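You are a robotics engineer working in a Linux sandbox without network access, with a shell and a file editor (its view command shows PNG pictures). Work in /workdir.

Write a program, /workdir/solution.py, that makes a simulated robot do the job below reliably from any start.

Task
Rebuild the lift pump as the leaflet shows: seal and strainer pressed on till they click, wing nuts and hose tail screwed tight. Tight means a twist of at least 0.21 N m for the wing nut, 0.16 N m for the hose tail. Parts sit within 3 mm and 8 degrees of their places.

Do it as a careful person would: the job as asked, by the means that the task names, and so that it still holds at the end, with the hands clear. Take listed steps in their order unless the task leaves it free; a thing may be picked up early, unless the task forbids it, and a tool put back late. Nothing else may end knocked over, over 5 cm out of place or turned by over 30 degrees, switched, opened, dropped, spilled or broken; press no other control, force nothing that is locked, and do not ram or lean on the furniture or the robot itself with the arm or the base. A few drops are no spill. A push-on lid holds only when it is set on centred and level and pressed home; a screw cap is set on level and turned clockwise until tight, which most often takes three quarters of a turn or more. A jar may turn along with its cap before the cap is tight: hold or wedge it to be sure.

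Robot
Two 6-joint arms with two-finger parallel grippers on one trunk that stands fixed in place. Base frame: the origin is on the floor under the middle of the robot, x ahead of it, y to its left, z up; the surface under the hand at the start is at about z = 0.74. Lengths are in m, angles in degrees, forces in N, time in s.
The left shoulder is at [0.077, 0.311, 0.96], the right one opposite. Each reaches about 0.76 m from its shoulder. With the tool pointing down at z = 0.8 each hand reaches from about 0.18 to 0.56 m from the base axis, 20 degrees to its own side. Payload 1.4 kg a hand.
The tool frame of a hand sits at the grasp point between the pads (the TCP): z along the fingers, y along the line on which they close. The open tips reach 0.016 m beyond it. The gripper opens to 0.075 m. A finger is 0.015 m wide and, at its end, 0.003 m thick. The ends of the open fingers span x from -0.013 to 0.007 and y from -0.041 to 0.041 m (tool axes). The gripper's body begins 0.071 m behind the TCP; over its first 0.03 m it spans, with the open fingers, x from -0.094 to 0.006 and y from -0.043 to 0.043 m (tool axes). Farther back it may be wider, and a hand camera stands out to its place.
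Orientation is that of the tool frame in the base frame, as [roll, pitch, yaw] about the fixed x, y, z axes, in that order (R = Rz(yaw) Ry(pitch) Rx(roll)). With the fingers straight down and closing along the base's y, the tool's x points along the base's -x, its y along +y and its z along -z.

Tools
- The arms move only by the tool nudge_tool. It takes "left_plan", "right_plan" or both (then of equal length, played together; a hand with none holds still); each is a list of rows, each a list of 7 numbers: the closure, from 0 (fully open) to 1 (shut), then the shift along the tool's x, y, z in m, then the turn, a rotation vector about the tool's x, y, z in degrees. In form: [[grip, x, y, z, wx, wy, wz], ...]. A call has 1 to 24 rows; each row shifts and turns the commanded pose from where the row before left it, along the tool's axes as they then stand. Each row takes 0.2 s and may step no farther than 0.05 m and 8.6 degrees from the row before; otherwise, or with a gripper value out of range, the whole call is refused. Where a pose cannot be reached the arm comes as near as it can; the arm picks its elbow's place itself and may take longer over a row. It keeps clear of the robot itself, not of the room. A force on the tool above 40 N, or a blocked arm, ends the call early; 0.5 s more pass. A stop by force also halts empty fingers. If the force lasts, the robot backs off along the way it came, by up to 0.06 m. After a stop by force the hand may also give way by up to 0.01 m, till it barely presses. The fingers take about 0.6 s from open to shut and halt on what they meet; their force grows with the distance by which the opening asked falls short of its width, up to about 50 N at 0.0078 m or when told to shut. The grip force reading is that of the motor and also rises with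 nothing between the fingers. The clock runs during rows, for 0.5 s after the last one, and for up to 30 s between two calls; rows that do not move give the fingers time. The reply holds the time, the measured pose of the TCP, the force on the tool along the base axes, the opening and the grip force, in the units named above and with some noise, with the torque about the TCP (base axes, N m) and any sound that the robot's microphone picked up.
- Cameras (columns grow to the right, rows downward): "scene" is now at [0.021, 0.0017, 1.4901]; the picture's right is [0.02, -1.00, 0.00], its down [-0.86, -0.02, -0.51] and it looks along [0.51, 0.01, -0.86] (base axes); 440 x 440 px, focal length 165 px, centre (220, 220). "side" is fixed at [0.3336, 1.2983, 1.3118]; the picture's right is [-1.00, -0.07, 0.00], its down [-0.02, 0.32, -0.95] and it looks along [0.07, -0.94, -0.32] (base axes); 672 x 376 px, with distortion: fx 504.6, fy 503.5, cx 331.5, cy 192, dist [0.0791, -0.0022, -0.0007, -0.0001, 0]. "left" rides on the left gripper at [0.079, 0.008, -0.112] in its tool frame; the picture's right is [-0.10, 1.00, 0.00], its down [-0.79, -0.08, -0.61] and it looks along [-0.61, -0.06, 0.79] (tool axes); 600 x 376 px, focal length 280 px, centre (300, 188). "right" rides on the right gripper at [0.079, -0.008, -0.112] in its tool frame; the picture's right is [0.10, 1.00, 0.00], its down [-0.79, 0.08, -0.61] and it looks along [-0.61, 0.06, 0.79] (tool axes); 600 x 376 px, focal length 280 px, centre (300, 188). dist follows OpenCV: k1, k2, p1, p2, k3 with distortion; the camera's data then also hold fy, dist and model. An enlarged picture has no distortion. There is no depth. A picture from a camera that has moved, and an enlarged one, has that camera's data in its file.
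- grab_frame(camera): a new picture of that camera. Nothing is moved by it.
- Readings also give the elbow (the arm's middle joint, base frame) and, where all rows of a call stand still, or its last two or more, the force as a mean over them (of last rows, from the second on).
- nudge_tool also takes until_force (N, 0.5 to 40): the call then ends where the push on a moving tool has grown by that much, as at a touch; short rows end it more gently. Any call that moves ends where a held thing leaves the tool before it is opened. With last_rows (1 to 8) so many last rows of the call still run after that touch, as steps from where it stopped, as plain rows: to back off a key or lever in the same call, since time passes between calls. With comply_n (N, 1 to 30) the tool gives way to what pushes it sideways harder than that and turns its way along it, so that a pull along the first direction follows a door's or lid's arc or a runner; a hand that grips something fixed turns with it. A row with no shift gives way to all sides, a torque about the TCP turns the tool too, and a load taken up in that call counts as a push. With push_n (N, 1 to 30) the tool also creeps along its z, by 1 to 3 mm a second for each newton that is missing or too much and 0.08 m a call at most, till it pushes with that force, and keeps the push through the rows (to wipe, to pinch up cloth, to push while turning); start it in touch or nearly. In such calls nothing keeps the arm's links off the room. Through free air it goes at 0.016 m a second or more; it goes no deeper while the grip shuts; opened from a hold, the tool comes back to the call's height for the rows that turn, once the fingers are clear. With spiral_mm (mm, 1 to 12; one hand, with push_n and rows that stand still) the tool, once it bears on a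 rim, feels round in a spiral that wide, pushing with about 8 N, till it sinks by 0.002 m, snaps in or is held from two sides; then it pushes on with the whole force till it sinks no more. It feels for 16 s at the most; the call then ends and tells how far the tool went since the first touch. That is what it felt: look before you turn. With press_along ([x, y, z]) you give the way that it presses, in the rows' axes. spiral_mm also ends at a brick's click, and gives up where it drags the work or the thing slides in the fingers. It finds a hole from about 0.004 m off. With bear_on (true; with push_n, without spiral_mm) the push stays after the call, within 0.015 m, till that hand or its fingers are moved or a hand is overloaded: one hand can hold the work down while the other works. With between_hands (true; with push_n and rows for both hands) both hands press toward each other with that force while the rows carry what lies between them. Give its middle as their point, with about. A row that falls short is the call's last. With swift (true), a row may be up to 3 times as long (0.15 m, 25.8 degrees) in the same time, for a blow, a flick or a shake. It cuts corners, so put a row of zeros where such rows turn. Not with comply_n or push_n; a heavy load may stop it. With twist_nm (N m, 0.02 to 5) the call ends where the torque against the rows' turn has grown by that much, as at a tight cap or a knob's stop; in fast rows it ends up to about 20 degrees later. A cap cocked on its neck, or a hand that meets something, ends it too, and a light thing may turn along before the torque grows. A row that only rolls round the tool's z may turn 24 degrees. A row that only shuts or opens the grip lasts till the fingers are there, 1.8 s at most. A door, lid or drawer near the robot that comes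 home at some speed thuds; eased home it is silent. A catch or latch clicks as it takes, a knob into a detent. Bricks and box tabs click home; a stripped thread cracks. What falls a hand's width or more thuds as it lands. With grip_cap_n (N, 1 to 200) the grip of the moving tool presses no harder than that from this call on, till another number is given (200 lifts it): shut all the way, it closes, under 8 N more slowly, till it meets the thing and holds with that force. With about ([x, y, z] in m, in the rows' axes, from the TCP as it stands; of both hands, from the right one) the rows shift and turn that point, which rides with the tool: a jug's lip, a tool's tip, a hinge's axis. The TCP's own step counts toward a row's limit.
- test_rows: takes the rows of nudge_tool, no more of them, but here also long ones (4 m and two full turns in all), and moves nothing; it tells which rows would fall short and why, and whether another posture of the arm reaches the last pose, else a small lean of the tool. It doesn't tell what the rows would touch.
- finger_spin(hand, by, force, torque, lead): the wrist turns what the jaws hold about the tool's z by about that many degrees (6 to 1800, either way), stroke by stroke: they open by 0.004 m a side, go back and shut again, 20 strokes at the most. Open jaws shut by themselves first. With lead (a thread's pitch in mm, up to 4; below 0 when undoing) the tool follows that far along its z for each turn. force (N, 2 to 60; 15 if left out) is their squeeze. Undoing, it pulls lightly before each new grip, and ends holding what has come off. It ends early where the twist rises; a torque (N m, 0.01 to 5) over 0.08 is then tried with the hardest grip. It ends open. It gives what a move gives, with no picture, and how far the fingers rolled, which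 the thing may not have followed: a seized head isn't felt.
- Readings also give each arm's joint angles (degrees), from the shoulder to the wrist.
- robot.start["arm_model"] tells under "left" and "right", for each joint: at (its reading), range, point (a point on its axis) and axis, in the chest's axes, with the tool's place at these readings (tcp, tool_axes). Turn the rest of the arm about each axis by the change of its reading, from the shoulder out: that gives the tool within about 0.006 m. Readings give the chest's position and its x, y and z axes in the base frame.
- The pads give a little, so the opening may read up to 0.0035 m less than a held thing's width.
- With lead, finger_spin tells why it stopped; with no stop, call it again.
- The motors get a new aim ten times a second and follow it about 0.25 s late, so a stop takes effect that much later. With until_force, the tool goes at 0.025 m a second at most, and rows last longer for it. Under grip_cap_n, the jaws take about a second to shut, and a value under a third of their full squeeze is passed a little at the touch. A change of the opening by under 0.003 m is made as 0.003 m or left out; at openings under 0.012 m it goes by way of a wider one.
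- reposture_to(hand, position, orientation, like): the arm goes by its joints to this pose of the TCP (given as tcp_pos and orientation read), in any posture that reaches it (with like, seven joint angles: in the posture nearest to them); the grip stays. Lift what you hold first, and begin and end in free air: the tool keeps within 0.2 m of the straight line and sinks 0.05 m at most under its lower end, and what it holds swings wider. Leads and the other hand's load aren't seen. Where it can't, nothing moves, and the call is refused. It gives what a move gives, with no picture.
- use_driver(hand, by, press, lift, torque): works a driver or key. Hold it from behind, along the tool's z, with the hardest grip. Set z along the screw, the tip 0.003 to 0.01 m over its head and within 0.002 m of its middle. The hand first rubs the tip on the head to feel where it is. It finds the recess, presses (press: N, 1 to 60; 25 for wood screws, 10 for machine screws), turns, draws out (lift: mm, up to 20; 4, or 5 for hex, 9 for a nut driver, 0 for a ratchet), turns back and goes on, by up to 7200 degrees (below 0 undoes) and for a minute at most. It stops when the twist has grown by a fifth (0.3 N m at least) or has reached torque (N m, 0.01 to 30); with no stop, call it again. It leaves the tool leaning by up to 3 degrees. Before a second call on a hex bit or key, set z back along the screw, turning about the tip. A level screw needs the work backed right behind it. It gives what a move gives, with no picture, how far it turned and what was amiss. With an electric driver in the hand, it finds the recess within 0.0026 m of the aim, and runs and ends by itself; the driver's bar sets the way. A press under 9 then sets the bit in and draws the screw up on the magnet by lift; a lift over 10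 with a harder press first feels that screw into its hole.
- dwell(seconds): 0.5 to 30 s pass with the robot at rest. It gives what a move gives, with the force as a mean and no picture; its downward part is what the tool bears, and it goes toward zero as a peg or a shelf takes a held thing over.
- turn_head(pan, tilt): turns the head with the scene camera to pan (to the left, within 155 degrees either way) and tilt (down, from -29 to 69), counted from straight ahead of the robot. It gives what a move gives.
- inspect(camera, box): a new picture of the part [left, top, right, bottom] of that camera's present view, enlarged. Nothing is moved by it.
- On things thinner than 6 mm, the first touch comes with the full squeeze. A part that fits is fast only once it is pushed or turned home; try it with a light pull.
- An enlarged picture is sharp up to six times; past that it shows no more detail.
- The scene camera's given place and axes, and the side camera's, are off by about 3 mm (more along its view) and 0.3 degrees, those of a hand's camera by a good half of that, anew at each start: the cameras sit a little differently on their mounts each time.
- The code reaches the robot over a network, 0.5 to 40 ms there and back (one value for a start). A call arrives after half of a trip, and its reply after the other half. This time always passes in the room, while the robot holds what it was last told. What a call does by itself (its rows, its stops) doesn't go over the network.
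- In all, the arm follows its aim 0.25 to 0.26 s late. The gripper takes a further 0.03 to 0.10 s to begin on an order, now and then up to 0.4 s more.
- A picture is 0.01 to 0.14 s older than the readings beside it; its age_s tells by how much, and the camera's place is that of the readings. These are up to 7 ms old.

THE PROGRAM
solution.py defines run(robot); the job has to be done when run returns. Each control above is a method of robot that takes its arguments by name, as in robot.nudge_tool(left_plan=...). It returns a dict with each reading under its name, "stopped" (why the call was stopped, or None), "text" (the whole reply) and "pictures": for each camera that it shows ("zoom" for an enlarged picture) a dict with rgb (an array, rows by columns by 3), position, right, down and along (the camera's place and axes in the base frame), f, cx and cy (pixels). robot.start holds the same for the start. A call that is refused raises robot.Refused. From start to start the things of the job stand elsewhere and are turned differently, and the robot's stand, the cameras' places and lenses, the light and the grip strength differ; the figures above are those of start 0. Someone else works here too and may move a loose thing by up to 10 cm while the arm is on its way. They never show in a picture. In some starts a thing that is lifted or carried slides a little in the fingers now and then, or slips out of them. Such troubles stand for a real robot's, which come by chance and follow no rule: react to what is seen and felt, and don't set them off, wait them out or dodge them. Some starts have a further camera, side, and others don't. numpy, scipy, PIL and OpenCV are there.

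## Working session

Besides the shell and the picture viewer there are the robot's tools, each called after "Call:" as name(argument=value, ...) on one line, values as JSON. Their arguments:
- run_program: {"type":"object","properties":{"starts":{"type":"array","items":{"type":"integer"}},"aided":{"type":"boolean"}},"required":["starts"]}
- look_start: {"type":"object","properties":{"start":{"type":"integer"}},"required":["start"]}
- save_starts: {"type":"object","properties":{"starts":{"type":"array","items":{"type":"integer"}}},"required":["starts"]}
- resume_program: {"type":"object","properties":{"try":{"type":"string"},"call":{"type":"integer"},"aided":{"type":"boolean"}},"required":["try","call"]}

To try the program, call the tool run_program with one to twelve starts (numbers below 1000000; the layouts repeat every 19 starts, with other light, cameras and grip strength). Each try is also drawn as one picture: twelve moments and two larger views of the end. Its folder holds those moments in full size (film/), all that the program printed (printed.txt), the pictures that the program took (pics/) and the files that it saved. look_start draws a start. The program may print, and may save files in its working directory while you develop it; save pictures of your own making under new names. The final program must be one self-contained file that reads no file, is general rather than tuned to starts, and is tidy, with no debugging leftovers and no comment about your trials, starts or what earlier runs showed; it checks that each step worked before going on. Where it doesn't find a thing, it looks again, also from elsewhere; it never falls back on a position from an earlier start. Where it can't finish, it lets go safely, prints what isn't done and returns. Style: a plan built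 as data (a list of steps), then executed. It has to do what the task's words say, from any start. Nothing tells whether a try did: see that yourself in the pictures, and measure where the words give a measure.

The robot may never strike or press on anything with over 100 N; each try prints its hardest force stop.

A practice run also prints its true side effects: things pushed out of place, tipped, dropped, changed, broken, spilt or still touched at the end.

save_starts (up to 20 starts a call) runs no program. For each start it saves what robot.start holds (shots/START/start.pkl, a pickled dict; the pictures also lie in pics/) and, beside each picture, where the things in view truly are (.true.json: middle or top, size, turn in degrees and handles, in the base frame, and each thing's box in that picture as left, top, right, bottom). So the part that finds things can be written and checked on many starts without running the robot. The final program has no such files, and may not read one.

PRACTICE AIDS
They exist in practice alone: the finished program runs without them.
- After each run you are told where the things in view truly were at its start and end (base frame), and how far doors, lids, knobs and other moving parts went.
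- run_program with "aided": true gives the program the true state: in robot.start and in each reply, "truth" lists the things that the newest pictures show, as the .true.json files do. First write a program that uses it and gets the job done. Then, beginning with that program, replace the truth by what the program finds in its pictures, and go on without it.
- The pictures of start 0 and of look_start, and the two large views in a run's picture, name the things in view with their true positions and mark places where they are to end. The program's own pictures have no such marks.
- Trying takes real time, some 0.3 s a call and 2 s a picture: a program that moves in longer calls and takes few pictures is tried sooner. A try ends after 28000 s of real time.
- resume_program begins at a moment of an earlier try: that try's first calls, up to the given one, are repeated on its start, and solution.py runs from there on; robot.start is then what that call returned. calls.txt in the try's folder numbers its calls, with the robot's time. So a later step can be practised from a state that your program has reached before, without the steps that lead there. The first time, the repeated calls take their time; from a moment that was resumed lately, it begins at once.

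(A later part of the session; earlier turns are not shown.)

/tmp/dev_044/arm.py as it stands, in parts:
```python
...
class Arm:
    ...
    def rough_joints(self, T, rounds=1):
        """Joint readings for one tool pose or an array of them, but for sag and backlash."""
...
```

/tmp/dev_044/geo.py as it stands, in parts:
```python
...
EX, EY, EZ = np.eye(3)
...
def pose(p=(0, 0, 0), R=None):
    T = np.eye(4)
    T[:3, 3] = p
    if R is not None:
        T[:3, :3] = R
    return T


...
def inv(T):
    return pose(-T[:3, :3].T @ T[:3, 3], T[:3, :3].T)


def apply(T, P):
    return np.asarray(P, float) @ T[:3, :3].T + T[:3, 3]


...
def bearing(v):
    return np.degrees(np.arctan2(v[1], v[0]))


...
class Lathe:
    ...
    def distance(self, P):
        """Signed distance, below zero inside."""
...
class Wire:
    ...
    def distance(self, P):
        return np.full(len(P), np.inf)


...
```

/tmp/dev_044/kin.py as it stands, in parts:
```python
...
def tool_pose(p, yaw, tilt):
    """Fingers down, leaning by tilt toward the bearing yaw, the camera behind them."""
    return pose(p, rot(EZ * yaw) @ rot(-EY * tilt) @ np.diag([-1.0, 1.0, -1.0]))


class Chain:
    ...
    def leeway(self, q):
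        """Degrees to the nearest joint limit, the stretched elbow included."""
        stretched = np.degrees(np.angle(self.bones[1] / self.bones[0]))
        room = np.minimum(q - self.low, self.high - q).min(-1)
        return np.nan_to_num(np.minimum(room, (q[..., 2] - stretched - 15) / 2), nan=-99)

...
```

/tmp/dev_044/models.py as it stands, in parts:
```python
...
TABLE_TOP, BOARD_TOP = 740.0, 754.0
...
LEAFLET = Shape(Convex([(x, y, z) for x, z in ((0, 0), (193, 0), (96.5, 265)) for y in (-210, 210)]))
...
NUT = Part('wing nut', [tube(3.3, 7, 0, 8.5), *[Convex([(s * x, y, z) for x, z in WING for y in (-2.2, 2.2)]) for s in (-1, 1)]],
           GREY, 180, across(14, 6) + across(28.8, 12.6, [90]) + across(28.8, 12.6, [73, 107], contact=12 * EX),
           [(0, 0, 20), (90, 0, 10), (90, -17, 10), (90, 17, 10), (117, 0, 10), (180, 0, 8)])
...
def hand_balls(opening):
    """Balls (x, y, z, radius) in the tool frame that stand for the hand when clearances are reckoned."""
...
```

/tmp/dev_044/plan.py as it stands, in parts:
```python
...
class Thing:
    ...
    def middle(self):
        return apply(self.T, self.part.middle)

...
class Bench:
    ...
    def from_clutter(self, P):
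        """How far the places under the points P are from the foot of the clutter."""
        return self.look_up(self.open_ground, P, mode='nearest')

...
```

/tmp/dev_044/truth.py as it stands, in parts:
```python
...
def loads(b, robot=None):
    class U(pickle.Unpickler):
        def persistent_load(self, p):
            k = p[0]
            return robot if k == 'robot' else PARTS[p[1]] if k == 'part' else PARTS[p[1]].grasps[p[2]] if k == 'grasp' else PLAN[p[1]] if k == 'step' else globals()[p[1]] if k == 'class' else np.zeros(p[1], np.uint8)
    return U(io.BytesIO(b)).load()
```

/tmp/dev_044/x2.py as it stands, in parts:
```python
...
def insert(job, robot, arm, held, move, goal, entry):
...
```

```bash
cd /workdir && cat dev/find.py
```

```text
# ---------------------------------------------------------------- finding things

def overview(robot):
    """The scene camera's view of the table, put together from enlarged pieces."""
    wide = robot.grab_frame(camera='scene')['pictures']['scene']
    at, size, side, zoom = camera_pose(wide), np.array(wide['rgb'].shape[1::-1]), 88, 5
    corners = Picture(wide, at).project(grid((190, 800), (-480, 480), [TABLE_TOP]).reshape(-1, 3))
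    low, high = np.clip([corners.min(0), corners.max(0)], 0, size).astype(int)
    count = np.minimum(np.ceil((high - low) / side).astype(int), size // side)
    left, top = np.minimum(low, size - side * count).tolist()

    def piece(u, v):
        rgb = robot.inspect(camera='scene', box=[u, v, u + side, v + side])['pictures']['zoom']['rgb']
        exposure = wide['rgb'][v:v + side, u:u + side].mean((0, 1)) / (rgb.mean((0, 1)) + 0.01)
        return cv2.resize(rgb, (zoom * side, zoom * side)) * exposure

    rgb = np.vstack([np.hstack([piece(left + side * i, top + side * j) for i in range(count[0])]) for j in range(count[1])])
    return Picture(dict(rgb=rgb, f=zoom * wide['f'], cx=zoom * (wide['cx'] - left), cy=zoom * (wide['cy'] - top)), at)


def find_board(picture, others):
    """The kit's pose in the overview."""
    guesses = [pose((x, 0, BOARD_TOP)) @ spin(a) for x in (340, 440, 540) for a in (-12, -6, 0, 6, 12)]
    fits = []
    for _, T, guess in search(picture.shrunk(4), KIT, guesses, 36)[:3]:
        T = pose(picture.on_level(picture.project(T[:3, 3]), BOARD_TOP), guess[:3, :3])
        fits.append(fit([picture], KIT, T, T, spread((20, 20, 5), (0.5, 0.5, 5)), others, (24, 16, 10, 6, 4, 3)))
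    best = max(fits, key=lambda result: result.share, default=None)
    if best is None or best.share < 0.4:
        raise Trouble('the kit is not to be seen')
    return best.T


def find_leaflet(picture, board):
    """The pose of the leaflet, which stands behind the kit; or None."""
    guesses = [pose((board[0, 3] + 175, y, TABLE_TOP)) @ spin(a) for y in (-90, 0, 90) for a in range(-15, 16, 3)]
    fits, others = [], [(KIT, board)]
    for _, T, guess in search(picture.shrunk(4), LEAFLET, guesses, 18, others)[:8]:
        T = pose(picture.on_level(picture.project(T[:3, 3]), TABLE_TOP), guess[:3, :3])
        fits.append(fit([picture], LEAFLET, T, T, spread((20, 20, 0.5), (0.2, 0.2, 5)), others, (24, 16, 10, 6, 4)))
    fits = [result for result in fits if result.share > 0.45 and BOARD.distance((inv(board) @ result.T)[None, :3, 3]) > 18]
    return max(fits, key=lambda result: result.share).T if fits else None


def wood_colour(picture, board, others=()):
    X = apply(board, grid(range(-115, 116, 10), range(-280, 281, 10), [0]).reshape(-1, 3))
    X = X[picture.contains(X) & ~picture.hidden(X, [(PUMP, board), *others])]
    return np.median(picture.sample(picture.project(X)[None])[0], 0)


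def likeness(bench, picture, part, others):
    """How much each pixel has the part's colour and not the ground's; nothing where other things are known to be."""
    tint, shade = picture.tint(picture.smooth), np.log((picture.smooth[..., 1] + 4) / (picture.wood[1] + 4))
    ground = 3.3
    for end in (np.array([0.27, -0.22]), bench.table_tint):
        along = np.clip(tint @ end / (end @ end), 0, 1.1)
        ground = np.minimum(ground, norm(tint - along[..., None] * end) / 0.045)
    like = 0.5 + 0.5 * np.tanh((ground ** 2 - norm((tint - part.tint) / part.tint_spread) ** 2) / 4)
    like *= np.clip(0.5 + 4 * np.minimum(shade - part.shades[0], part.shades[1] - shade), 0, 1)
    v, u = np.nonzero(like > 0.05)
    X = picture.on_level(np.c_[u, v], TABLE_TOP)
    known = np.zeros(like.shape, np.uint8)
    known[v, u] = ~bench.on_table(X - 10 * EX) | picture.hidden(X, others) | (bench.from_clutter(X) < 3)
    return np.where(cv2.dilate(known, np.ones((3, 3))), 0, like).astype(np.float32)


def touch_down(bench, part, T, eye):
    """T slid along the line of sight till the part just touches what it lies on."""
    slides = np.arange(-12, 12.1, 0.75)[:, None] * unit(apply(T, part.middle) - eye)
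    P = apply(T, part.points[::2]) + slides[:, None]
    gaps = bench.gaps(P.reshape(-1, 3), things=bench.built).reshape(len(slides), -1).min(1)
    return shifted(T, slides[(np.abs(gaps) + 0.1 * norm(slides)).argmin()])


def rest_turns(part):
    """The turns that a part may have on level ground, each with its roll."""
    return [(rot(EZ * yaw) @ rot(EX * tilt) @ rot(EZ * roll), roll)
            for tilt, roll, _ in part.rests for yaw in range(0, 360 if tilt % 180 else part.period, 15)]


def ways_to_lie(bench, picture, part, pixel):
    """Poses that a part may have whose middle shows at the pixel."""
    def lying(R, level):
        T = shifted(part.standing(R), level * EZ)
        middle = apply(T, part.middle)
        return shifted(T, picture.on_level(pixel, middle[2]) - middle)

    rests, middle = rest_turns(part), picture.on_level(pixel, TABLE_TOP + 15)
    disc = np.array([polar(r, a) for r in np.arange(part.radius + 3, 0, -3) for a in range(0, 360, 10)])
    heights = bench.ground(middle + disc)
    poses = [lying(R, level) for level in np.unique(heights) for R, _ in rests]
    if np.ptp(heights) > 5:
        edge = np.cross(unit((heights > heights.min()) @ disc + 1e-6 * EX), EZ)
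        poses += [lying(rot(edge * lean) @ R, heights.min())
                  for lean in range(15, int(1500 / part.radius), 15) for R, roll in rests if not roll]
    return poses


def read_marks(picture, part, T):
    """Of the poses that show the same outline as T, the one that the impeller's flat or the strainer's slots bear out."""
    def brightness(at, P):
        return np.log(picture.sample(picture.project(apply(at, P))[None])[0].sum(1) + 12)

    if part is IMPELLER:
        flat = grid((-1, 0, 1), [-3.5], [15]).reshape(-1, 3)
        return max((T @ spin(a) for a in range(0, 360, 60)), key=lambda at: brightness(at, flat).sum())
    if part is STRAINER and abs(T[2, 2]) > 0.7:
        flip = turned(np.eye(4), part.middle, 180 * EX)
        T = T if T[2, 2] > 0 else T @ flip
        ring = np.abs(np.fft.rfft(brightness(T, [polar(10, a, 22) for a in range(0, 360, 5)])))
        return T if ring[12] > 3 * np.median(ring[8:17]) + 0.3 else T @ flip
    return T


class Sighting:
    """A pose of a part, with how well its edges (share) and its colour (overlap) bear it out."""

    def __init__(self, T, share=0.0, overlap=0.0, score=-1.0):
        self.T, self.share, self.overlap, self.score = T, share, overlap, score
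        self.merit = share + overlap
        self.sure = share > 0.2 and share + self.merit > 0.87


def identify(bench, picture, part, guesses, reach, others, leaning=False):
    """The best Sighting of a part within reach (mm) of the guessed poses; leaning lets it lean on flat ground too."""
    best, middle = Sighting(guesses[0]), apply(guesses[0], part.middle)
    if not picture.contains(middle):
        return best
    picture, scale = picture.cut(middle, 1.3 * part.radius + reach), picture.scale(middle)
    small = picture.shrunk(int(np.clip(round(part.radius * scale / 16), 1, 6)))
    like = likeness(bench, small, part, others)
    paint, others = (1.35 * like - 0.35) / 300, [*others, (BOARD, bench.board)]
    reaches = [int(np.clip(r * scale, 3, 14)) for r in (2.5, 1.8, 1.2, 0.7, 0.5)]

    def covered(T):
        uv, inside = small.silhouette(part, T)
        return uv[inside]

    def oddness(T):
        """What speaks against a pose: that the part leans, hovers or is sunk into the kit."""
        ground = bench.gaps(apply(T, part.points[::3]), things=bench.built).min()
        return min(0.15, part.leans(T[2, :3]).min() / 120) + np.clip(0.06 * (abs(ground) - 2.5), 0, 0.2)

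    found, eye = [], picture.at[:3, 3]
    for score, T, guess in search(small, part.shape, guesses, reach * small.scale(middle), others, paint, covered)[:60]:
        ray, start = apply(T, part.middle) - eye, apply(guess, part.middle) - eye
        level = ray * (1, 1, 100)
        T = shifted(guess, ray * (level @ start) / (level @ ray) - start)
        found.append((oddness(T) - score, T))
    for _, T in sorted(found, key=lambda match: match[0])[:8]:
        lean = 1 if abs(T[2, 2]) > 0.99 else 4
        if leaning or not bench.is_flat(apply(T, part.middle), part.radius + 3):
            T = fit([picture], part.shape, T, T, spread((10, 10, 4), (15, 15, 30)), others, reaches[:4]).T
            T, lean = touch_down(bench, part, T, eye), 5
        doubt = spread((10, 10, 0.8), (lean, lean, 30)) + spread(0, (0, 0, 8), T[:3, :3])
        result = fit([picture], part.shape, T, T, doubt, others, reaches)
        uv, inside = small.silhouette(part, result.T)
        values = ndimage.map_coordinates(like, uv[:, ::-1].T, order=1)
        inside &= ~small.hidden(small.on_level(uv, apply(result.T, part.middle)[2]), others)
        inside &= bench.from_clutter(small.on_level(uv, TABLE_TOP)) > 3
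        overlap = values[inside].sum() / (inside.sum() + values[~inside].sum() + 5)
        score = (1.35 * values[inside] - 0.35).sum() / 300 + result.worth - oddness(result.T)
        if score > best.score:
            best = Sighting(result.T, result.share, overlap, score)
    return best


def blobs(bench, picture, part, others):
    """Pixels at which much of a part's colour is gathered, the strongest first."""
    scale = picture.scale(picture.on_level(picture.size / 2, BOARD_TOP))
    small = picture.shrunk(max(1, int(scale * 2.5)))
    radius = part.radius * scale * small.f / picture.f
    mass = cv2.GaussianBlur(likeness(bench, small, part, others), (0, 0), 0.55 * radius, borderType=cv2.BORDER_CONSTANT)
    v, u = np.nonzero((mass == ndimage.maximum_filter(mass, int(1.5 * radius))) & (mass > 0.06))
    return (np.c_[u, v][np.argsort(-mass[v, u])] - small.c) * picture.f / small.f + picture.c


def spot(bench, picture, part, others, pixels):
    """Sightings of a kind of part, lying in any way, at the pixels; the surest first."""
    def seen_as(kind, pixel):
        return identify(bench, picture, kind, ways_to_lie(bench, picture, kind, pixel), 0.5 * kind.radius, others)

    found = []
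    for pixel in pixels:
        sighting = seen_as(part, pixel)
        if sighting.merit > 0.4 and (part not in LOOKALIKES or seen_as(LOOKALIKES[part], pixel).merit < sighting.merit + 0.05):
            found.append(sighting)
    return sorted(found, key=lambda sighting: -sighting.merit)


def perches(bench, picture, part, top, others):
    """Fits, by the edges alone, of a part that lies anyhow on the pump, round the point top; the best first."""
    small = picture.shrunk(int(np.clip(round(part.radius * picture.scale(top) / 20), 1, 4)))
    taken, scale = np.zeros(small.size[::-1]), small.scale(top)
    for thing in bench.built:
        if thing.part is part:
            cv2.circle(taken, small.project(thing.middle).astype(int).tolist(), int(0.6 * part.radius * scale), -1, -1)
    leans = [np.eye(3)] + [rot(polar(lean, a)) for lean in (14, 28) for a in range(0, 360, 60)]
    guesses = [pose(top) @ part.standing(lean @ R) for R, roll in rest_turns(part) if not roll for lean in leans]
    found = search(small, part.shape, guesses, 50 * scale, others, taken, lambda T: small.project(apply(T, part.middle[None])))
    fits = [fit([picture], part.shape, T, T, spread(10, 15), others, (16, 12, 8, 5, 3, 3)) for _, T, _ in found[:20]]
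    return sorted([result for result in fits if result.share > 0.3], key=lambda result: -result.worth)


def trace(picture, part, guesses, reach, doubt, others):
    """The best Fit of a part's edges alone, within reach (mm) of the guessed poses."""
    middle = apply(guesses[0], part.middle)
    small = picture.shrunk(int(np.clip(picture.scale(middle) / 2.5, 1, 4)))
    found = search(small, part.shape, guesses, reach * small.scale(middle), others)[:3]
    fits = [fit([picture], part.shape, T, guess, doubt, others) for _, T, guess in found]
    return max(fits, key=lambda result: result.worth, default=Fit(guesses[0]))
```

```bash
cd /workdir && sed -n 236,345p dev/job.py
```

```text
            group = patch == np.bincount(patch, urge).argmax()
            if urge[group].sum() < 0.3:
                return
            group &= urge > urge[group].max() / 3
            urge[group] /= 4
            try:
                arm = self.go_and_see(P[group])
            except Trouble:
                continue
            if arm:
                picture = arm.look(P[group].mean(0), 110)
                near = picture.contains(P, 25) & (norm(P - picture.at[:3, 3]) < 340)
                urge[near & ~picture.hidden(P, self.occluders(arm) + [(PUMP, bench.board)])] = 0
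                yield arm, picture

    def candidates(self, part):
        """Things that may be the part: those known, those in a new overview, then what a hand's camera turns up.

        That camera goes over the table, and at last over the pump.
        """
        bench = self.bench
        yield from [thing for thing in bench.loose if thing.part is part][:1]
        self.survey()
        yield from [thing for thing in bench.loose + self.runners_up if thing.part is part]
        for arm, picture in self.sweep():
            others = self.occluders(arm) + [(PUMP, bench.board)] + [(thing.part.shape, thing.T) for thing in bench.loose]
            for sighting in spot(bench, picture, part, others, blobs(bench, picture, part, others)[:2]):
                if sighting.merit > 0.6:
                    yield Thing(part, sighting.T)
        top = bench.board @ pose(78 * EZ)
        if arm := self.go_and_see(Thing(COVER, top).crown):
            self.sight_kit(arm)
            picture, hand = arm.look(top[:3, 3], part.radius + 50), self.occluders(arm)[:1]
            yield from [Thing(part, result.T) for result in perches(bench, picture, part, top[:3, 3], hand)[:1]]

    def locate(self, part):
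        """A loose part of that kind, seen from close by."""
        bench = self.bench
        for thing in self.candidates(part):
            bench.loose = [other for other in bench.loose if other is not thing]
            arm = self.go_and_see(thing.crown)
            if not arm:
                continue
            self.sight_kit(arm, wide=True)
            if self.sight(arm, thing, 28, anyhow=True):
                bench.loose = [thing] + [other for other in bench.loose if norm(other.middle - thing.middle) > 12]
                return thing
            bench.mishaps.append(arm.tool())
        raise Trouble('no %s is to be found' % part.name)


# ---------------------------------------------------------------- the assembly

class Job(Crew):
    def seat(self, step, height=None):
        return self.bench.board @ pose((*step.place, height or step.seat))

    def errand(self, part):
        """What the planner needs to know of the part's next step."""
        step = next(step for step in self.todo if step.part is part)
        return self.bench, self.arms, self.seat(step, step.release), bool(step.twist)

    def reach_for(self, thing):
        """Bring an open hand over the thing, ready for the Move that is returned."""
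        move = next_move(*self.errand(thing.part), thing)
        for _ in range(4):
            if not move:
                raise Trouble('the %s cannot be got at' % thing.part.name)
            move.arm.grip(move.opening)
            self.travel(move.arm, shifted(move.start, HOVER * EZ))
            if self.bench.unseen(thing.crown, move.arm.camera()[:3, 3]).mean() > 0.5:
                self.sight_kit(move.arm, wide=True)
            elif not (self.sight(move.arm, thing, 8) or self.sight(move.arm, thing, 20, anyhow=True)):
                self.bench.mishaps.append(move.start)
                raise Trouble('the %s is not where it was' % thing.part.name)
            old, move = move, next_move(*self.errand(thing.part), thing, near=move.start)
            if move and move.arm is old.arm and norm(gap(old.start, move.start)) < 20:
                if abs(move.opening - old.opening) > 2:
                    move.arm.grip(move.opening)
                return move
        raise Trouble('the place of the %s stays in doubt' % thing.part.name)

    def take(self, thing, move):
        """Grip the thing from the hover above it and lift it; whether it is seen to sit well in the hand.

        One that is only to be set down better is taken gently, with the fingertips on the ground if that is near.
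        """
        arm, grasp, planned = move.arm, move.grasp, thing.middle
        self.bench.mishaps.append(move.start)
        start = shifted(move.start, (0 if move.direct else 3) * EZ)
        arm.glide(shifted(start, 22 * EZ))
        arm.glide(start, step=8)
        self.sight(arm, thing, 4)
        start = shifted(start, np.clip(thing.middle - planned, -4, 4))
        if norm(gap(arm.tool(), start)[:3]) > 1.5:
            arm.glide(start)
        if not move.direct:
            arm.lower(arm.tool()[2, 3] - start[2, 3] + 5)
        arm.grip(0, HARD if move.direct else 18)
        if arm.opening < 3:
            raise Trouble('the fingers missed the %s' % thing.part.name)
        T = inv(grasp.T) if -6 < arm.opening - grasp.width < 4 else thing.part.pinched(inv(grasp.T), arm.opening)
        arm.held = Thing(thing.part, inv(grasp.T) if T is None else T, grasp)
        self.bench.loose.remove(thing)
        self.rise(arm)
        if not self.sight_held(arm, 2, 0.3) or T is None:
            return False
        self.bench.mishaps.pop()
        return True
```

```bash
cd /workdir && cat dev/models.py && cat t82.py
```

```text
# ---------------------------------------------------------------- the kit and the hand

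TABLE_TOP, BOARD_TOP = 740.0, 754.0
STUDS = (-90, 30, 150)
STUD_CIRCLE, STUD_TOP = 44.0, 85.7
OUTLET = (0.0, 62.0)

BOARD = Shape(
    box((-125, 125), (-290, 290), (TABLE_TOP - BOARD_TOP, 0)),
    *[tube(0, 2.3, -1, 5.4, (-75, y)) for y in (-110, -172, -234)],
    tube(7.2, 11.3, -1, 8.7, (-75, 245)), tube(0, 9.3, -1, 3.5, (50, 255)), tube(0, 19.8, -1, 3.5, (50, -150)))

PUMP = Shape(
    box((-46.2, 46.2), (-54.7, 54.7), (0, 6.8)),
    *[box(xs, (-64.4, 64.4), (0, 6.3)) for xs in ((-54.4, -46.3), (46.3, 54.4))],
    *[box((-54.4, 54.4), ys, (0, 6.3)) for ys in ((-64.4, -56.4), (56.4, 64.4))],
    Lathe([(0, 6), (36, 6), (36, 48.2), (33.9, 50.3), (0, 50.3)]),
    Lathe([(0, 49), (28.9, 49), (28.9, 66), (22, 66), (22, 56.4), (0, 56.4)]),
    Lathe([(0, 55), (3.95, 55), (3.95, 79), (0, 79)], rings=()),
    tube(0, 13, 50.4, 73.8, OUTLET), tube(8.25, 9.9, 73, 84.1, OUTLET), box((-7.9, 7.9), (25, 52), (50.4, 64)),
    *[solid for a in STUDS for solid in (
        tube(0, 7.9, 50.4, 66, polar(STUD_CIRCLE, a)), box((25, STUD_CIRCLE), (-6.9, 6.9), (50.4, 66), a),
        Lathe([(0, 65), (2.9, 65), (2.9, STUD_TOP - 0.9), (2, STUD_TOP), (0, STUD_TOP)], polar(STUD_CIRCLE, a), (3,)))])

KIT = Shape(*PUMP.solids, *BOARD.solids)
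POSTS = Shape(tube(0, 9, -1, 7, (-75, 115)), tube(0, 14, -1, 7, (-75, 180)),
              box((3, 67), (155, 161), (-1, 8)), box((3, 67), (189, 195), (-1, 8)))
STAND = Shape(box((-120, 164), (-455, 455), (800, 860)))
LEAFLET = Shape(Convex([(x, y, z) for x, z in ((0, 0), (193, 0), (96.5, 265)) for y in (-210, 210)]))


def ears(width, height):
    return [solid for a in STUDS for solid in (tube(3.6, 8, 0, height, polar(STUD_CIRCLE, a)),
                                               box((26, 39), (-width / 2, width / 2), (0, height), a))]


def vanes():
    solids = []
    for turn in range(0, 360, 60):
        line = [polar(r, a + turn) for r, a in ((7, 38), (13.5, 43.8), (19.7, 56.4))]
        for p, q in zip(line, line[1:]):
            side = np.cross(unit(q - p), EZ) * 0.76
            solids.append(Convex([end + s * side + z * EZ for end in (p, q) for s in (-1, 1) for z in (1, 9.3)]))
    return solids


PAD_SPOTS = [(-3.5, 10), (-2, 7), (1, 7), (-4.5, 5.5), (-1, 5), (1, 5), (0, 3.5), (0, 2.5), (3, 5), (3, 3), (-3, 3.5)]


class Part:
    """A kind of loose part, upright on its origin.

    colour: its tint, how far that varies, and the range of its lightness.
    period: the turn about z after which it is the same (15 stands for round).
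    pinches: the ways to hold it, as (a frame between the pads with y across them, width, the way from there to a contact).
    rests: the ways in which it can lie, as (tilt about x, roll about z, the lean from which it falls back).
    """

    def __init__(self, name, solids, colour, period, pinches, rests):
        self.name, self.shape, self.period, self.pinches, self.rests = name, Shape(*solids), period, pinches, rests
        self.tint, self.tint_spread, self.shades = np.array(colour)
        self.points = np.vstack([solid.edges(1e4 * EX, 2.0)[0] for solid in solids])
        self.middle = np.array([0, 0, self.points[:, 2].max() / 2])
        self.radius = norm(self.points - self.middle).max()
        self.spins = np.array([spin(a) for a in range(0, 360, period)])
        self.ups = np.array([self.spins[:, :3, :3] @ (rot(EX * tilt) @ rot(EZ * roll))[2] for tilt, roll, _ in rests])
        tilts = range(-30, 61, 10) if len(rests) == 1 else range(-170, 181, 10)
        self.grasps = [Grasp(self, at @ tool_pose((0, 0, 0), 0, tilt), width, contact, *spot)
                       for at, width, contact in pinches for tilt in tilts for spot in PAD_SPOTS]

    def standing(self, R):
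        """Its pose when turned by R, with its lowest point at z = 0 and its middle over the origin."""
        x, y, _ = R @ self.middle
        return pose((-x, -y, -(self.points @ R[2]).min()), R)

    def leans(self, up):
        """The angles between these directions of its own and the upward one of each of its rests."""
        return np.degrees(np.arccos(np.clip(np.einsum('...i,rsi->...rs', up, self.ups).max(-1), -1, 1)))

    def settled(self, T):
        """Where it ends when let go at T, in touch with level ground."""
        ups = self.ups.reshape(-1, 3) @ T[:3, :3].T
        R = rot_onto(ups[ups[:, 2].argmax()], EZ) @ T[:3, :3]
        return shifted(self.standing(R), [*apply(T, self.middle)[:2], apply(T, self.points)[:, 2].min()])

    def upset(self, up):
        """What it costs to let it go with these directions of its own upward: least if it ends safely upright."""
        tilts, _, safe = np.array(self.rests).T
        risks = self.leans(up) / safe
        return (tilts / 5 + 4 * risks ** 2 + np.minimum(risks / 1.65, 1.5) ** 10).min(-1)

    def pinched(self, T, opening):
        """The pose nearest to T, in the tool's frame, in which one of its pinches fills the opening; or None."""
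        frames = [T @ turn @ at for at, width, _ in self.pinches if -4 < opening - width < 1 for turn in self.spins]
        if frames:
            frame = max(frames, key=lambda frame: abs(frame[1, 1]))
            turn = rotvec(rot_onto(frame[:3, 1] * np.sign(frame[1, 1]), EY))
            return shifted(turned(T, frame[:3, 3], turn), -frame[1, 3] * EY)


class Grasp:
    """The tool's pose in a part's frame when the pinch lies on the pads at x, so deep behind their tips.

    margin: how far both contacts are from the pads' edges.
    """

    def __init__(self, part, pinch, width, contact, x, depth):
        self.part, self.width, self.contact = part, width, contact
        self.T, self.spot = pinch @ pose((-x, 0, depth - 16)), np.array([x, 0, 16 - depth])
        dx, _, dz = contact @ pinch[:3, :3]
        self.margin = min(depth - abs(dz), 6.5 - x - abs(dx), 0.75 * (x + 7 + 0.8 * depth - abs(dx - 0.8 * dz)))

    def fits(self):
        balls = hand_balls(self.width + 2)
        return (self.part.shape.distance(apply(self.T, balls[:, :3])) - balls[:, 3]).min() > 0.5


def across(width, height, yaws=(0,), at=(0, 0), contact=0 * EX):
    return [(pose((at[0], at[1], height)) @ spin(yaw), width, contact) for yaw in yaws]


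WING = [(5.2, 2.7), (12.6, 6.4), (14.4, 12.6), (13.4, 18.9), (8.7, 19), (4.8, 8)]
BARBS = [(7, 13), (7, 18.5), (8, 18.5), (7, 24.2), (8, 24.2), (7, 29.8), (8, 29.8), (7, 35.5)]
BLACK, GREY = ((-0.14, 0.3), (0.055, 0.06), (-4, -0.7)), ((-0.14, 0.3), (0.055, 0.06), (-1.3, 4))
RED, GREEN = ((0.63, 0.06), (0.12, 0.08), (-4, 4)), ((-0.76, -0.22), (0.14, 0.1), (-4, 4))
YELLOW, BRASS = ((0.02, -0.75), (0.07, 0.25), (-4, 4)), ((0.15, -0.7), (0.1, 0.22), (-4, 4))

SEAL = Part('seal', [Lathe([(4.25, 0), (10, 0), (10, 2.65), (10, 4.74), (10, 7.5), (5, 7.5), (4.25, 6.75)])],
            BLACK, 15, across(20, 5.5), [(0, 0, 40), (90, 0, 8)])
IMPELLER = Part('impeller', [tube(4.22, 20, 0, 2.25), tube(4.22, 8, 1, 15), box((-4, 4), (-4.9, -2.87), (1, 14.999)), *vanes()],
                GREY, 360, across(16, 13.5, range(0, 360, 15)), [(0, 0, 20)])
GASKET = Part('gasket', [tube(22, 29, 0, 3.5), *ears(10, 3.5)],
              RED, 120, across(16, 3, (-110, -90, -70, 70, 90, 110), (0, -STUD_CIRCLE)), [(0, 0, 15)])
COVER = Part('cover', [Lathe([(9.9, 0), (29, 0), (29, 6.5), (26.8, 6.5), (26.8, 9.6), (13.9, 9.6), (13.9, 23.5), (9.9, 23.5)]),
                       *ears(12, 6.5)],
             GREY, 120, across(27.8, 18, range(0, 120, 15)), [(0, 0, 15)])
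NUT = Part('wing nut', [tube(3.3, 7, 0, 8.5), *[Convex([(s * x, y, z) for x, z in WING for y in (-2.2, 2.2)]) for s in (-1, 1)]],
           GREY, 180, across(14, 6) + across(28.8, 12.6, [90]) + across(28.8, 12.6, [73, 107], contact=12 * EX),
           [(0, 0, 20), (90, 0, 10), (90, -17, 10), (90, 17, 10), (117, 0, 10), (180, 0, 8)])
STRAINER = Part('strainer', [Lathe([(0, 12.5), (14.4, 12.5), (14.4, 1), (15.2, 0), (17, 0), (17, 19.5), (14.5, 22), (0, 22)])],
                YELLOW, 15, across(34, 11), [(0, 0, 30), (90, 0, 12), (180, 0, 30)])
POPPET = Part('poppet', [Lathe([(0, 0), (6, 0), (7, 1), (7, 14.7), (4, 17.8), (4, 37), (3, 38), (0, 38)])],
              GREEN, 15, across(8, 31), [(0, 0, 6), (90, 0, 25)])
TAIL = Part('hose tail', [Lathe([(4.7, 10), (10.5, 10), (10.5, 0), (14.7, 0), (14.7, 8), (14.7, 13), *BARBS, (4.7, 35.5)],
                                rings=(0, 2, 3, 4, 5, 13, 14))],
            BRASS, 15, across(29.4, 8) + across(16, 27), [(0, 0, 25), (107, 0, 20), (180, 0, 10)])
PARTS = (COVER, GASKET, IMPELLER, STRAINER, TAIL, POPPET, SEAL, NUT)
LOOKALIKES = {STRAINER: TAIL, TAIL: STRAINER}

FINGER = [(16, -8, 2.7), (-13, -32, 7.4), (-48, -94, 22), (-62, -94, 26)]


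def hand_shape(opening):
    """What the hand hides from its own camera."""
    solids = [box((-94, 8), (-70, 70), (-110, -60), drawn=False)]
    for side in (-1, 1):
        cuts = [[(x, side * (opening / 2 + y), z) for x in (back, 6.5) for y in (-0.3, thick + 0.5)] for z, back, thick in FINGER]
        solids += [Convex(a + b, drawn=False) for a, b in zip(cuts, cuts[1:])]
    return Shape(*solids)


def open_fingers():
    """The edges that the hand's camera sees of the wide open fingers."""
    outer = [(6.4, 39.7, 13.7), (6.4, 44.5, -12.8), (6.4, 59.3, -48)]
    inner = [(6.4, 37, 13.7), (-6.5, 37, 13.7), (-40.5, 38.4, -27)]
    return Shape(*[Wire(np.array(outer[::-1] + inner) * (1, side, 1)) for side in (-1, 1)])


HAND_CORNERS = np.array([(5.5, 0, 16), (-8, 0, 16), (-32, 0, -13), (-94, 0, -48), (98, 0, -114), (92, 0, -108)])


@functools.lru_cache(None)
def hand_balls(opening):
    """Balls (x, y, z, radius) in the tool frame that stand for the hand when clearances are reckoned."""
    zs, backs, thicks = np.array(FINGER[::-1]).T
    balls = [(86, y, -120, 12) for y in (-8, 8)] + [(x, 0, -116, 10) for x in (10, 35, 60)]
    balls += [(x, y, -82, 20) for x in (-80, -45, -10) for y in (-45, -15, 15, 45)]
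    balls += [(-50, 0, -120, 36), (-44, 0, -185, 70)]
    for z in (16, 14.5, 12, 8, 4, 0, -5, -11, -18, -26, -35, -45, -58):
        back, thick, step = np.interp(z, zs, backs), np.interp(z, zs, thicks), 3 + (16 - z) / 7
        for x in np.linspace(back, 6.5 - (z == 16), int((6.5 - back) / step) + 2):
            balls += [(x, side * (opening / 2 + y), z, (step - 3) / 3) for side in (-1, 1) for y in (0, thick)]
    return np.array(balls)
import sys; sys.path.insert(0,'/workdir/dev')
from off import *
job=loads(open('runs/044_start110/ck_6_2.pkl','rb').read())['job']; b=job.bench
thing=[t for t in b.loose if t.part is NUT][0]; print(thing.middle, b.leaflet[:3,3], bearing(b.leaflet[:3,0]), b.from_clutter(thing.middle[None]))
arm=job.arms[1]
for yaw in (-30,-15,0,7,15,30):
  for tilt in (40,50,55,60,65):
    T=tool_pose(thing.middle+3*EZ,yaw,tilt)@pose((0,0,-11)); q=arm.rough_joints(T)
    print(yaw,tilt,'leeway %.1f hover %.1f'%(arm.chain.leeway(q),arm.chain.leeway(arm.rough_joints(pose(HOVER*EZ)@T))),q.round(),'clear %.1f'%b.clearance(arm,hand_balls(40),T,thing), 'gaps %.1f'%b.gaps(apply(T,hand_balls(40)[:,:3]),hand_balls(40)[:,3]).min())
```

```bash
cd /workdir && cat dev/arm.py
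```

```text
# ---------------------------------------------------------------- one arm, calibrated by its own camera

FULL_OPENING, HARD = 75.0, 200.0
FRICTION = np.array([0.15, 0.33, 0.25, 0.2, 0.22, 0.22])
STIFFNESS = np.array([70, 70, 70, 14, 10, 10.0])
ELBOW_KNEES = np.array([66, 56, 46])
# What parts the true pose from the reading: joint offsets, sag under weight, backlash, the stand, the
# camera's mount, a rest that holds only near the present posture, and a drift as the elbow stretches.
ERROR_MEAN = np.r_[[0] * 6, 0, 0.02, 0, 0.3, 0.6, 0, -0.15, -0.04, -0.01, -0.03, -0.06, -0.06, [0] * 27]
ERROR_SPREAD = np.r_[1, 1, 1, 3.5, 2, 2, 0, 0.06, 0.1, 0.3, 0.6, 0.8, [0.04] * 6, 14, 7, 5, 0.7, 1, 0.7,
                     [1.6] * 3, [0.2] * 3, [0.45] * 3, [0.08] * 3, [0.25, 0.15, 0.06] * 3]
MOUNT, REST = slice(24, 30), slice(30, 36)


class Trouble(Exception):
    """A step that went otherwise than planned."""


class Stopped(Trouble):
    """A move that ended early."""


class Arm:
    """Poses given to it and told by it are the true ones of the fingers, in the bench's frame."""

    def __init__(self, robot, hand):
        self.robot, self.hand = robot, hand
        self.chain = Chain(robot.start, hand)
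        self.view = robot.start['pictures'][hand]
        self.lens = inv(read_pose(robot.start, hand)) @ camera_pose(self.view)
        self.error, self.cov = ERROR_MEAN.copy(), np.diag(ERROR_SPREAD ** 2)
        self.q = self.aim = self.chain.inverse(read_pose(robot.start, hand))
        self.way, self.trim = np.zeros(6), np.zeros(6)
        self.closure, self.cap, self.adrift = 0.0, HARD, False
        self.wood, self.held, self.heard = None, None, ''
        self.note(robot.start)

    def tool(self, q=None, error=None):
        q, error = self.q if q is None else q, self.error if error is None else error
        offset, sag, slack, stand, _, rest = error[:36].reshape(6, 6)
        T = self.chain.forward(q + offset + sag * self.chain.load(q + offset) + slack * self.way)
        T = moved(self.chain.base, stand) @ inv(self.chain.base) @ T @ moved(np.eye(4), rest)
        return shifted(T, np.maximum(ELBOW_KNEES - q[2], 0) @ error[36:].reshape(3, 3))

    def mount(self, error=None):
        return moved(np.eye(4), (self.error if error is None else error)[MOUNT]) @ self.lens

    def camera(self, error=None):
        return self.tool(None, error) @ self.mount(error)

    def rough_joints(self, T, rounds=1):
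        """Joint readings for one tool pose or an array of them, but for sag and backlash."""
        offset, _, _, stand, _, rest = self.error[:36].reshape(6, 6)
        level = self.chain.base @ inv(moved(self.chain.base, stand))
        T, drift = T @ inv(moved(np.eye(4), rest)), np.zeros(np.shape(T))
        for _ in range(rounds + 1):
            q = self.chain.inverse(level @ (T - drift)) - offset
            drift[..., :3, 3] = np.maximum(ELBOW_KNEES - q[..., 2:3], 0) @ self.error[36:].reshape(3, 3)
            if not drift.any():
                break
        return q

    def joints(self, T, way=None):
        offset, sag, slack = self.error[:18].reshape(3, 6)
        q = self.rough_joints(T, 6)
        if np.isnan(q).any():
            raise Trouble('a pose is out of reach')
        return q - sag * self.chain.load(q + offset) - slack * (self.way if way is None else way)

    def note(self, reply):
        """Take in the readings of a reply."""
        q = self.chain.inverse(read_pose(reply, self.hand))
        if np.isnan(q).any():
            q = np.array(reply[self.hand + '_joint angles'])[JOINTS]
        decay = np.ones(len(self.error))
        decay[REST] = np.exp(-norm(q - self.q) / 25)
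        self.error = self.error * decay
        self.cov = self.cov * np.outer(decay, decay) + np.diag((1 - decay ** 2) * ERROR_SPREAD ** 2)
        self.q, self.opening = q, reply[self.hand + '_opening'] * 1000
        self.twist = reply[self.hand + '_wrist_torque'][2]
        self.heard += str(reply.get('heard') or '')
        return reply

    def rows(self, path, pace):
        """Rows that lead the motors' aim through path: joint angles, or a number for a new opening."""
        rows, limit = [], np.array([49.5, 8.55]) * pace
        for goal in path:
            if np.isscalar(goal):
                self.closure, goal = float(np.clip(1 - goal / FULL_OPENING, 0, 1)), self.aim
            for count in range(1, 200):
                poses = [self.chain.forward(q) for q in np.linspace(self.aim, goal, count + 1)]
                steps = np.array([gap(np.eye(4), inv(a) @ b) for a, b in zip(poses, poses[1:])]).round(5)
                if (norm(steps.reshape(-1, 2, 3)) < limit).all() and np.abs(goal - self.aim).max() < 14 * pace * count:
                    break
            rows += [[self.closure, *(step[:3] / 1000).tolist(), *step[3:].tolist()] for step in steps]
            self.way, self.aim = np.clip(self.way + (goal - self.aim) / FRICTION, -1, 1), goal
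        return rows

    def run(self, path, pace=1.0, squeeze=None, **options):
        """Aim the motors along path at a pace of up to 3; squeeze sets the grip's limit in N."""
        rows = self.rows(path, pace)
        if pace > 1:
            options['swift'] = True
        if squeeze not in (None, self.cap):
            options['grip_cap_n'] = self.cap = squeeze
        for first in range(0, len(rows), 24):
            reply = self.note(self.robot.nudge_tool(**{self.hand + '_plan': rows[first:first + 24]}, **options))
            if reply['stopped'] or 'short' in reply['text']:
                miss = norm(gap(self.tool(), self.tool(self.aim)).reshape(2, 3)).max()
                self.aim, self.adrift = self.q, True
                if reply['stopped'] or miss > 6:
                    raise Stopped(reply['stopped'] or 'the arm fell short')
                return

    def regain(self):
        """In free air: make the motors' aim known again after a call that ended early."""
        if self.adrift:
            T, self.adrift = self.chain.forward(self.aim), False
            self.note(self.robot.reposture_to(
                hand=self.hand, position=(T[:3, 3] / 1000).tolist(),
                orientation=Rotation.from_matrix(T[:3, :3]).as_euler('xyz', degrees=True).tolist()))

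    def ahead(self, path):
        """The aims that bring the joints through path, ahead of it by what friction takes."""
        way, q, aims = self.way, self.q, []
        for goal in path:
            if not np.isscalar(goal):
                way, q = np.clip(way + (goal - q) / FRICTION, -1, 1), goal
                goal = goal + FRICTION * way
            aims.append(goal)
        return aims

    def follow(self, path, pace=1.0):
        """Bring the joints through path and come to rest gently."""
        last = path[-1] - [self.q, *path][-2]
        size = np.abs(last).max()
        brakes = [path[-1] - last * short / size for short in (1.3, 0.4) if size > 1.5 * short]
        self.run(self.ahead([*path[:-1], *brakes, path[-1]]), pace)

    def glide(self, T, step=25.0):
        """Go to T in a straight line."""
        start = self.tool()
        d = gap(start, T)
        count = int(max(norm(d[:3]) / step, norm(d[3:]) / 8)) + 1
        self.follow([self.joints(moved(start, d * i / count)) for i in range(1, count + 1)])

    def settle(self, T, within=0.7, tries=5):
        """Come down on T, each joint from one side, again and again till the tool is within so many mm."""
        drop = self.joints(T) - self.joints(shifted(T, 8 * EZ))
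        way = np.where(np.abs(drop) > 0.1, np.sign(drop), 1)
        run_up = way * np.maximum(np.abs(drop), (0.6, 0.9, 0.9, 0.9, 0.9, 0.9))
        self.trim = np.clip(self.trim, -0.3, 0.4)
        for failures in range(tries):
            goal = self.joints(T, way)
            aim = goal + (FRICTION + self.trim) * way
            self.run([aim - run_up * share - 2 * FRICTION * way * (share == 1) for share in (1, 1, 0.6, 0.3, 0)])
            miss = norm(gap(self.tool(), T)[:3] * (1, 1, 0.5))
            self.trim = np.clip(self.trim + (0.4 if miss < 1.5 else 0.7) * (goal - self.q) * way, -1.2, 1.2)
            if miss < within + 0.1 * failures:
                break

    def lead(self, force):
        """How far the aim must lead the joints for the tool to exert a force."""
        here = self.chain.forward(self.q)
        J = np.array([gap(here, self.chain.forward(self.q + d))[:3] / 0.01 for d in 0.01 * np.eye(6)])
        return np.degrees(J @ np.degrees(force) / 1000 / STIFFNESS)

    def wringing(self):
        """The clockwise torque about the vertical that the hand surely exerts: by its last joint's lag and by the reading."""
        lag = np.radians((self.aim - self.q)[5] - 1) * STIFFNESS[5]
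        return min(lag / -self.tool()[2, 2], self.twist + 0.08)

    def lower(self, depth):
        """Move the motors' aim straight down, gently."""
        T = self.tool()
        lag, count = self.aim - self.joints(T), int(abs(depth) / 3) + 2
        self.run([lag + self.joints(shifted(T, -depth * EZ * i / count)) for i in range(1, count + 1)])

    def relax(self):
        """Stop pushing and twisting."""
        self.run([self.q], 0.5)

    def grip(self, opening, squeeze=HARD):
        self.run([opening], squeeze=squeeze)

    def let_go(self, opening):
        self.relax()
        self.grip(opening)
        self.regain()

    def look(self, point=None, radius=0.0):
        """A picture by the hand's camera, enlarged to a ball round point if one is given."""
        here = Picture(self.view, self.camera())
        half = 0 if point is None else np.clip(radius * here.f / max(here.local(point)[2], 60), 31, 188)
        if point is None or half == 188:
            shot = self.robot.grab_frame(camera=self.hand)['pictures'][self.hand]
        else:
            half = half * here.size / here.size[1]
            middle = np.clip(here.project(point), half, here.size - half)
            box = np.round(np.r_[middle - half, middle + half]).astype(int).tolist()
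            shot = self.robot.inspect(camera=self.hand, box=box)['pictures']['zoom']
        q = self.chain.inverse(camera_pose(shot) @ inv(self.lens))
        self.q = self.q if np.isnan(q).any() else q
        return Picture(shot, self.camera(), self.wood)

    def learn(self, pictures, shape, T, place, others=(), least=0.4):
        """Correct the arm's errors by pictures of a shape known to be at T; place(error) is the camera's pose."""
        at = place(self.error)
        pictures = [picture.but(at=at) for picture in pictures]

        def seeming(error):
            return gap(T, at @ inv(place(error)) @ T)

        H = np.array([seeming(self.error + d) / 0.01 for d in 0.01 * np.eye(len(self.error))]).T
        widest = min(pictures, key=lambda picture: picture.f)
        surprise = np.zeros(len(self.error))
        surprise[REST] = 5, 5, 5, 0.5, 0.5, 0.5
        for cov, needed in ((self.cov, least), (self.cov + np.diag(surprise ** 2), least + 0.1)):
            S = H @ cov @ H.T + spread(0.02, 0.005)
            doubt = np.sqrt(np.trace(S[:3, :3])) * widest.f / norm(T[:3, 3] - at[:3, 3])
            guess = T
            if doubt > 3:
                rolls = (0,) if doubt < 20 else (-6, -4, -2, 0, 2, 4, 6)
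                guesses = [moved(T, np.r_[0, 0, 0, at[:3, 2] * a]) for a in rolls]
                found = search(widest.shrunk(3), shape, guesses, min(doubt, 27), others)
                guess = fit([widest], shape, found[0][1], T, S, others, (8, 5, 3)).T if found else T
            result = fit(pictures, shape, guess, T, S, others, (8, 5, 3, 3))
            d, weight = gap(T, result.T), np.linalg.inv(S)
            if result.share > needed and d @ weight @ d < 50:
                gain = cov @ H.T @ weight
                for _ in range(3):
                    self.error = self.error + gain @ (d - seeming(self.error))
                self.cov = cov - gain @ (S - np.linalg.inv(result.info + weight)) @ gain.T
                return True
        return False
```

```bash
cd /workdir && cat > t83.py <<'E'
import sys; sys.path.insert(0,'/workdir/dev')
from off import *
job=loads(open('runs/044_start110/ck_6_2.pkl','rb').read())['job']; b=job.bench
thing=[t for t in b.loose if t.part is NUT][0]; print(thing.middle, thing.T[:3,:3].round(2), b.leaflet[:3,3], bearing(b.leaflet[:3,0]), b.from_clutter(thing.middle[None]))
print('nut in leaflet frame', apply(inv(b.leaflet),thing.middle))
arm=job.arms[1]
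for yaw in (-30,-15,0,7,15,30):
  for tilt in (45,50,55):
    T=tool_pose(thing.middle+3*EZ,yaw,tilt)@pose((0,0,-11)); q=arm.rough_joints(T)
    B=hand_balls(35); P=apply(T,B[:,:3]); r=B[:,3]
    L=LEAFLET.distance(apply(inv(b.leaflet),P))-r; C=0.55*(P[:,2]-TABLE_TOP)+0.84*b.from_clutter(P)-r
    print(yaw,tilt,'leeway %.1f'%arm.chain.leeway(q),'leaf %.1f'%L.min(),B[L.argmin()].round(),'clutter %.1f'%C.min(),B[C.argmin()].round())
E
OMP_NUM_THREADS=1 python3 t83.py; grep -i -A3 "leaflet\|shirt" runs/044_start110/printed.txt | head -20; ls runs/044_start110/film | head -20
```

```text
[ 709.54 -237.71  749.49] [[-0.68 -0.73  0.  ]
 [ 0.73 -0.68 -0.  ]
 [ 0.    0.    1.  ]] [747.68 -13.48 740.  ] -13.788034282709486 [102.29]
nut in leaflet frame [  16.39 -226.85    9.46]
-30 45 leeway -99.0 leaf -10.3 [-55.  30. -26.   2.] clutter 74.2 [  6. -20.  16.   0.]
-30 50 leeway 2.8 leaf -7.7 [-3. 23.  0.  1.] clutter 73.9 [  6. -20.  16.   0.]
-30 55 leeway 7.5 leaf -7.9 [-3. 23.  0.  1.] clutter 73.7 [  6. -20.  16.   0.]
-15 45 leeway 4.4 leaf -7.6 [-25.  24.  -5.   1.] clutter 72.4 [  6. -20.  16.   0.]
-15 50 leeway 9.8 leaf -6.6 [-17.  23.   0.   1.] clutter 72.3 [  6. -20.  16.   0.]
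-15 55 leeway 14.1 leaf -6.6 [-21.  23.   0.   1.] clutter 72.1 [  6. -20.  16.   0.]
0 45 leeway 7.4 leaf -7.1 [-18.  22.   4.   1.] clutter 68.9 [-10. -45. -82.  20.]
0 50 leeway 12.4 leaf -6.1 [-18.  22.   4.   1.] clutter 64.5 [-10. -45. -82.  20.]
0 55 leeway 17.1 leaf -5.8 [-15.  21.   8.   0.] clutter 60.6 [-10. -45. -82.  20.]
7 45 leeway 7.6 leaf -6.5 [-15.  21.   8.   0.] clutter 65.0 [-10. -45. -82.  20.]
7 50 leeway 12.6 leaf -6.1 [-15.  21.   8.   0.] clutter 59.9 [-10. -45. -82.  20.]
7 55 leeway 17.3 leaf -5.4 [-11.  21.  12.   0.] clutter 54.6 [-10. -45. -82.  20.]
15 45 leeway 7.0 leaf -5.8 [-11.  21.  12.   0.] clutter 59.6 [-10. -45. -82.  20.]
15 50 leeway 12.0 leaf -5.5 [-11.  21.  12.   0.] clutter 55.1 [-10. -45. -82.  20.]
15 55 leeway 16.6 leaf -5.1 [-9. 20. 14.  0.] clutter 50.1 [-10. -45. -82.  20.]
30 45 leeway 4.3 leaf -3.5 [-8. 20. 16.  0.] clutter 48.9 [  86.   -8. -120.   12.]
30 50 leeway 8.5 leaf -3.1 [-8. 20. 16.  0.] clutter 42.4 [  86.   -8. -120.   12.]
30 55 leeway 12.5 leaf -2.6 [-8. 20. 16.  0.] clutter 35.3 [  86.   -8. -120.   12.]
00_0s.png
01_63s.png
02_87s.png
03_130s.png
04_187s.png
05_235s.png
06_332s.png
07_412s.png
08_571s.png
09_794s.png
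10_883s.png
11_1014s.png
```

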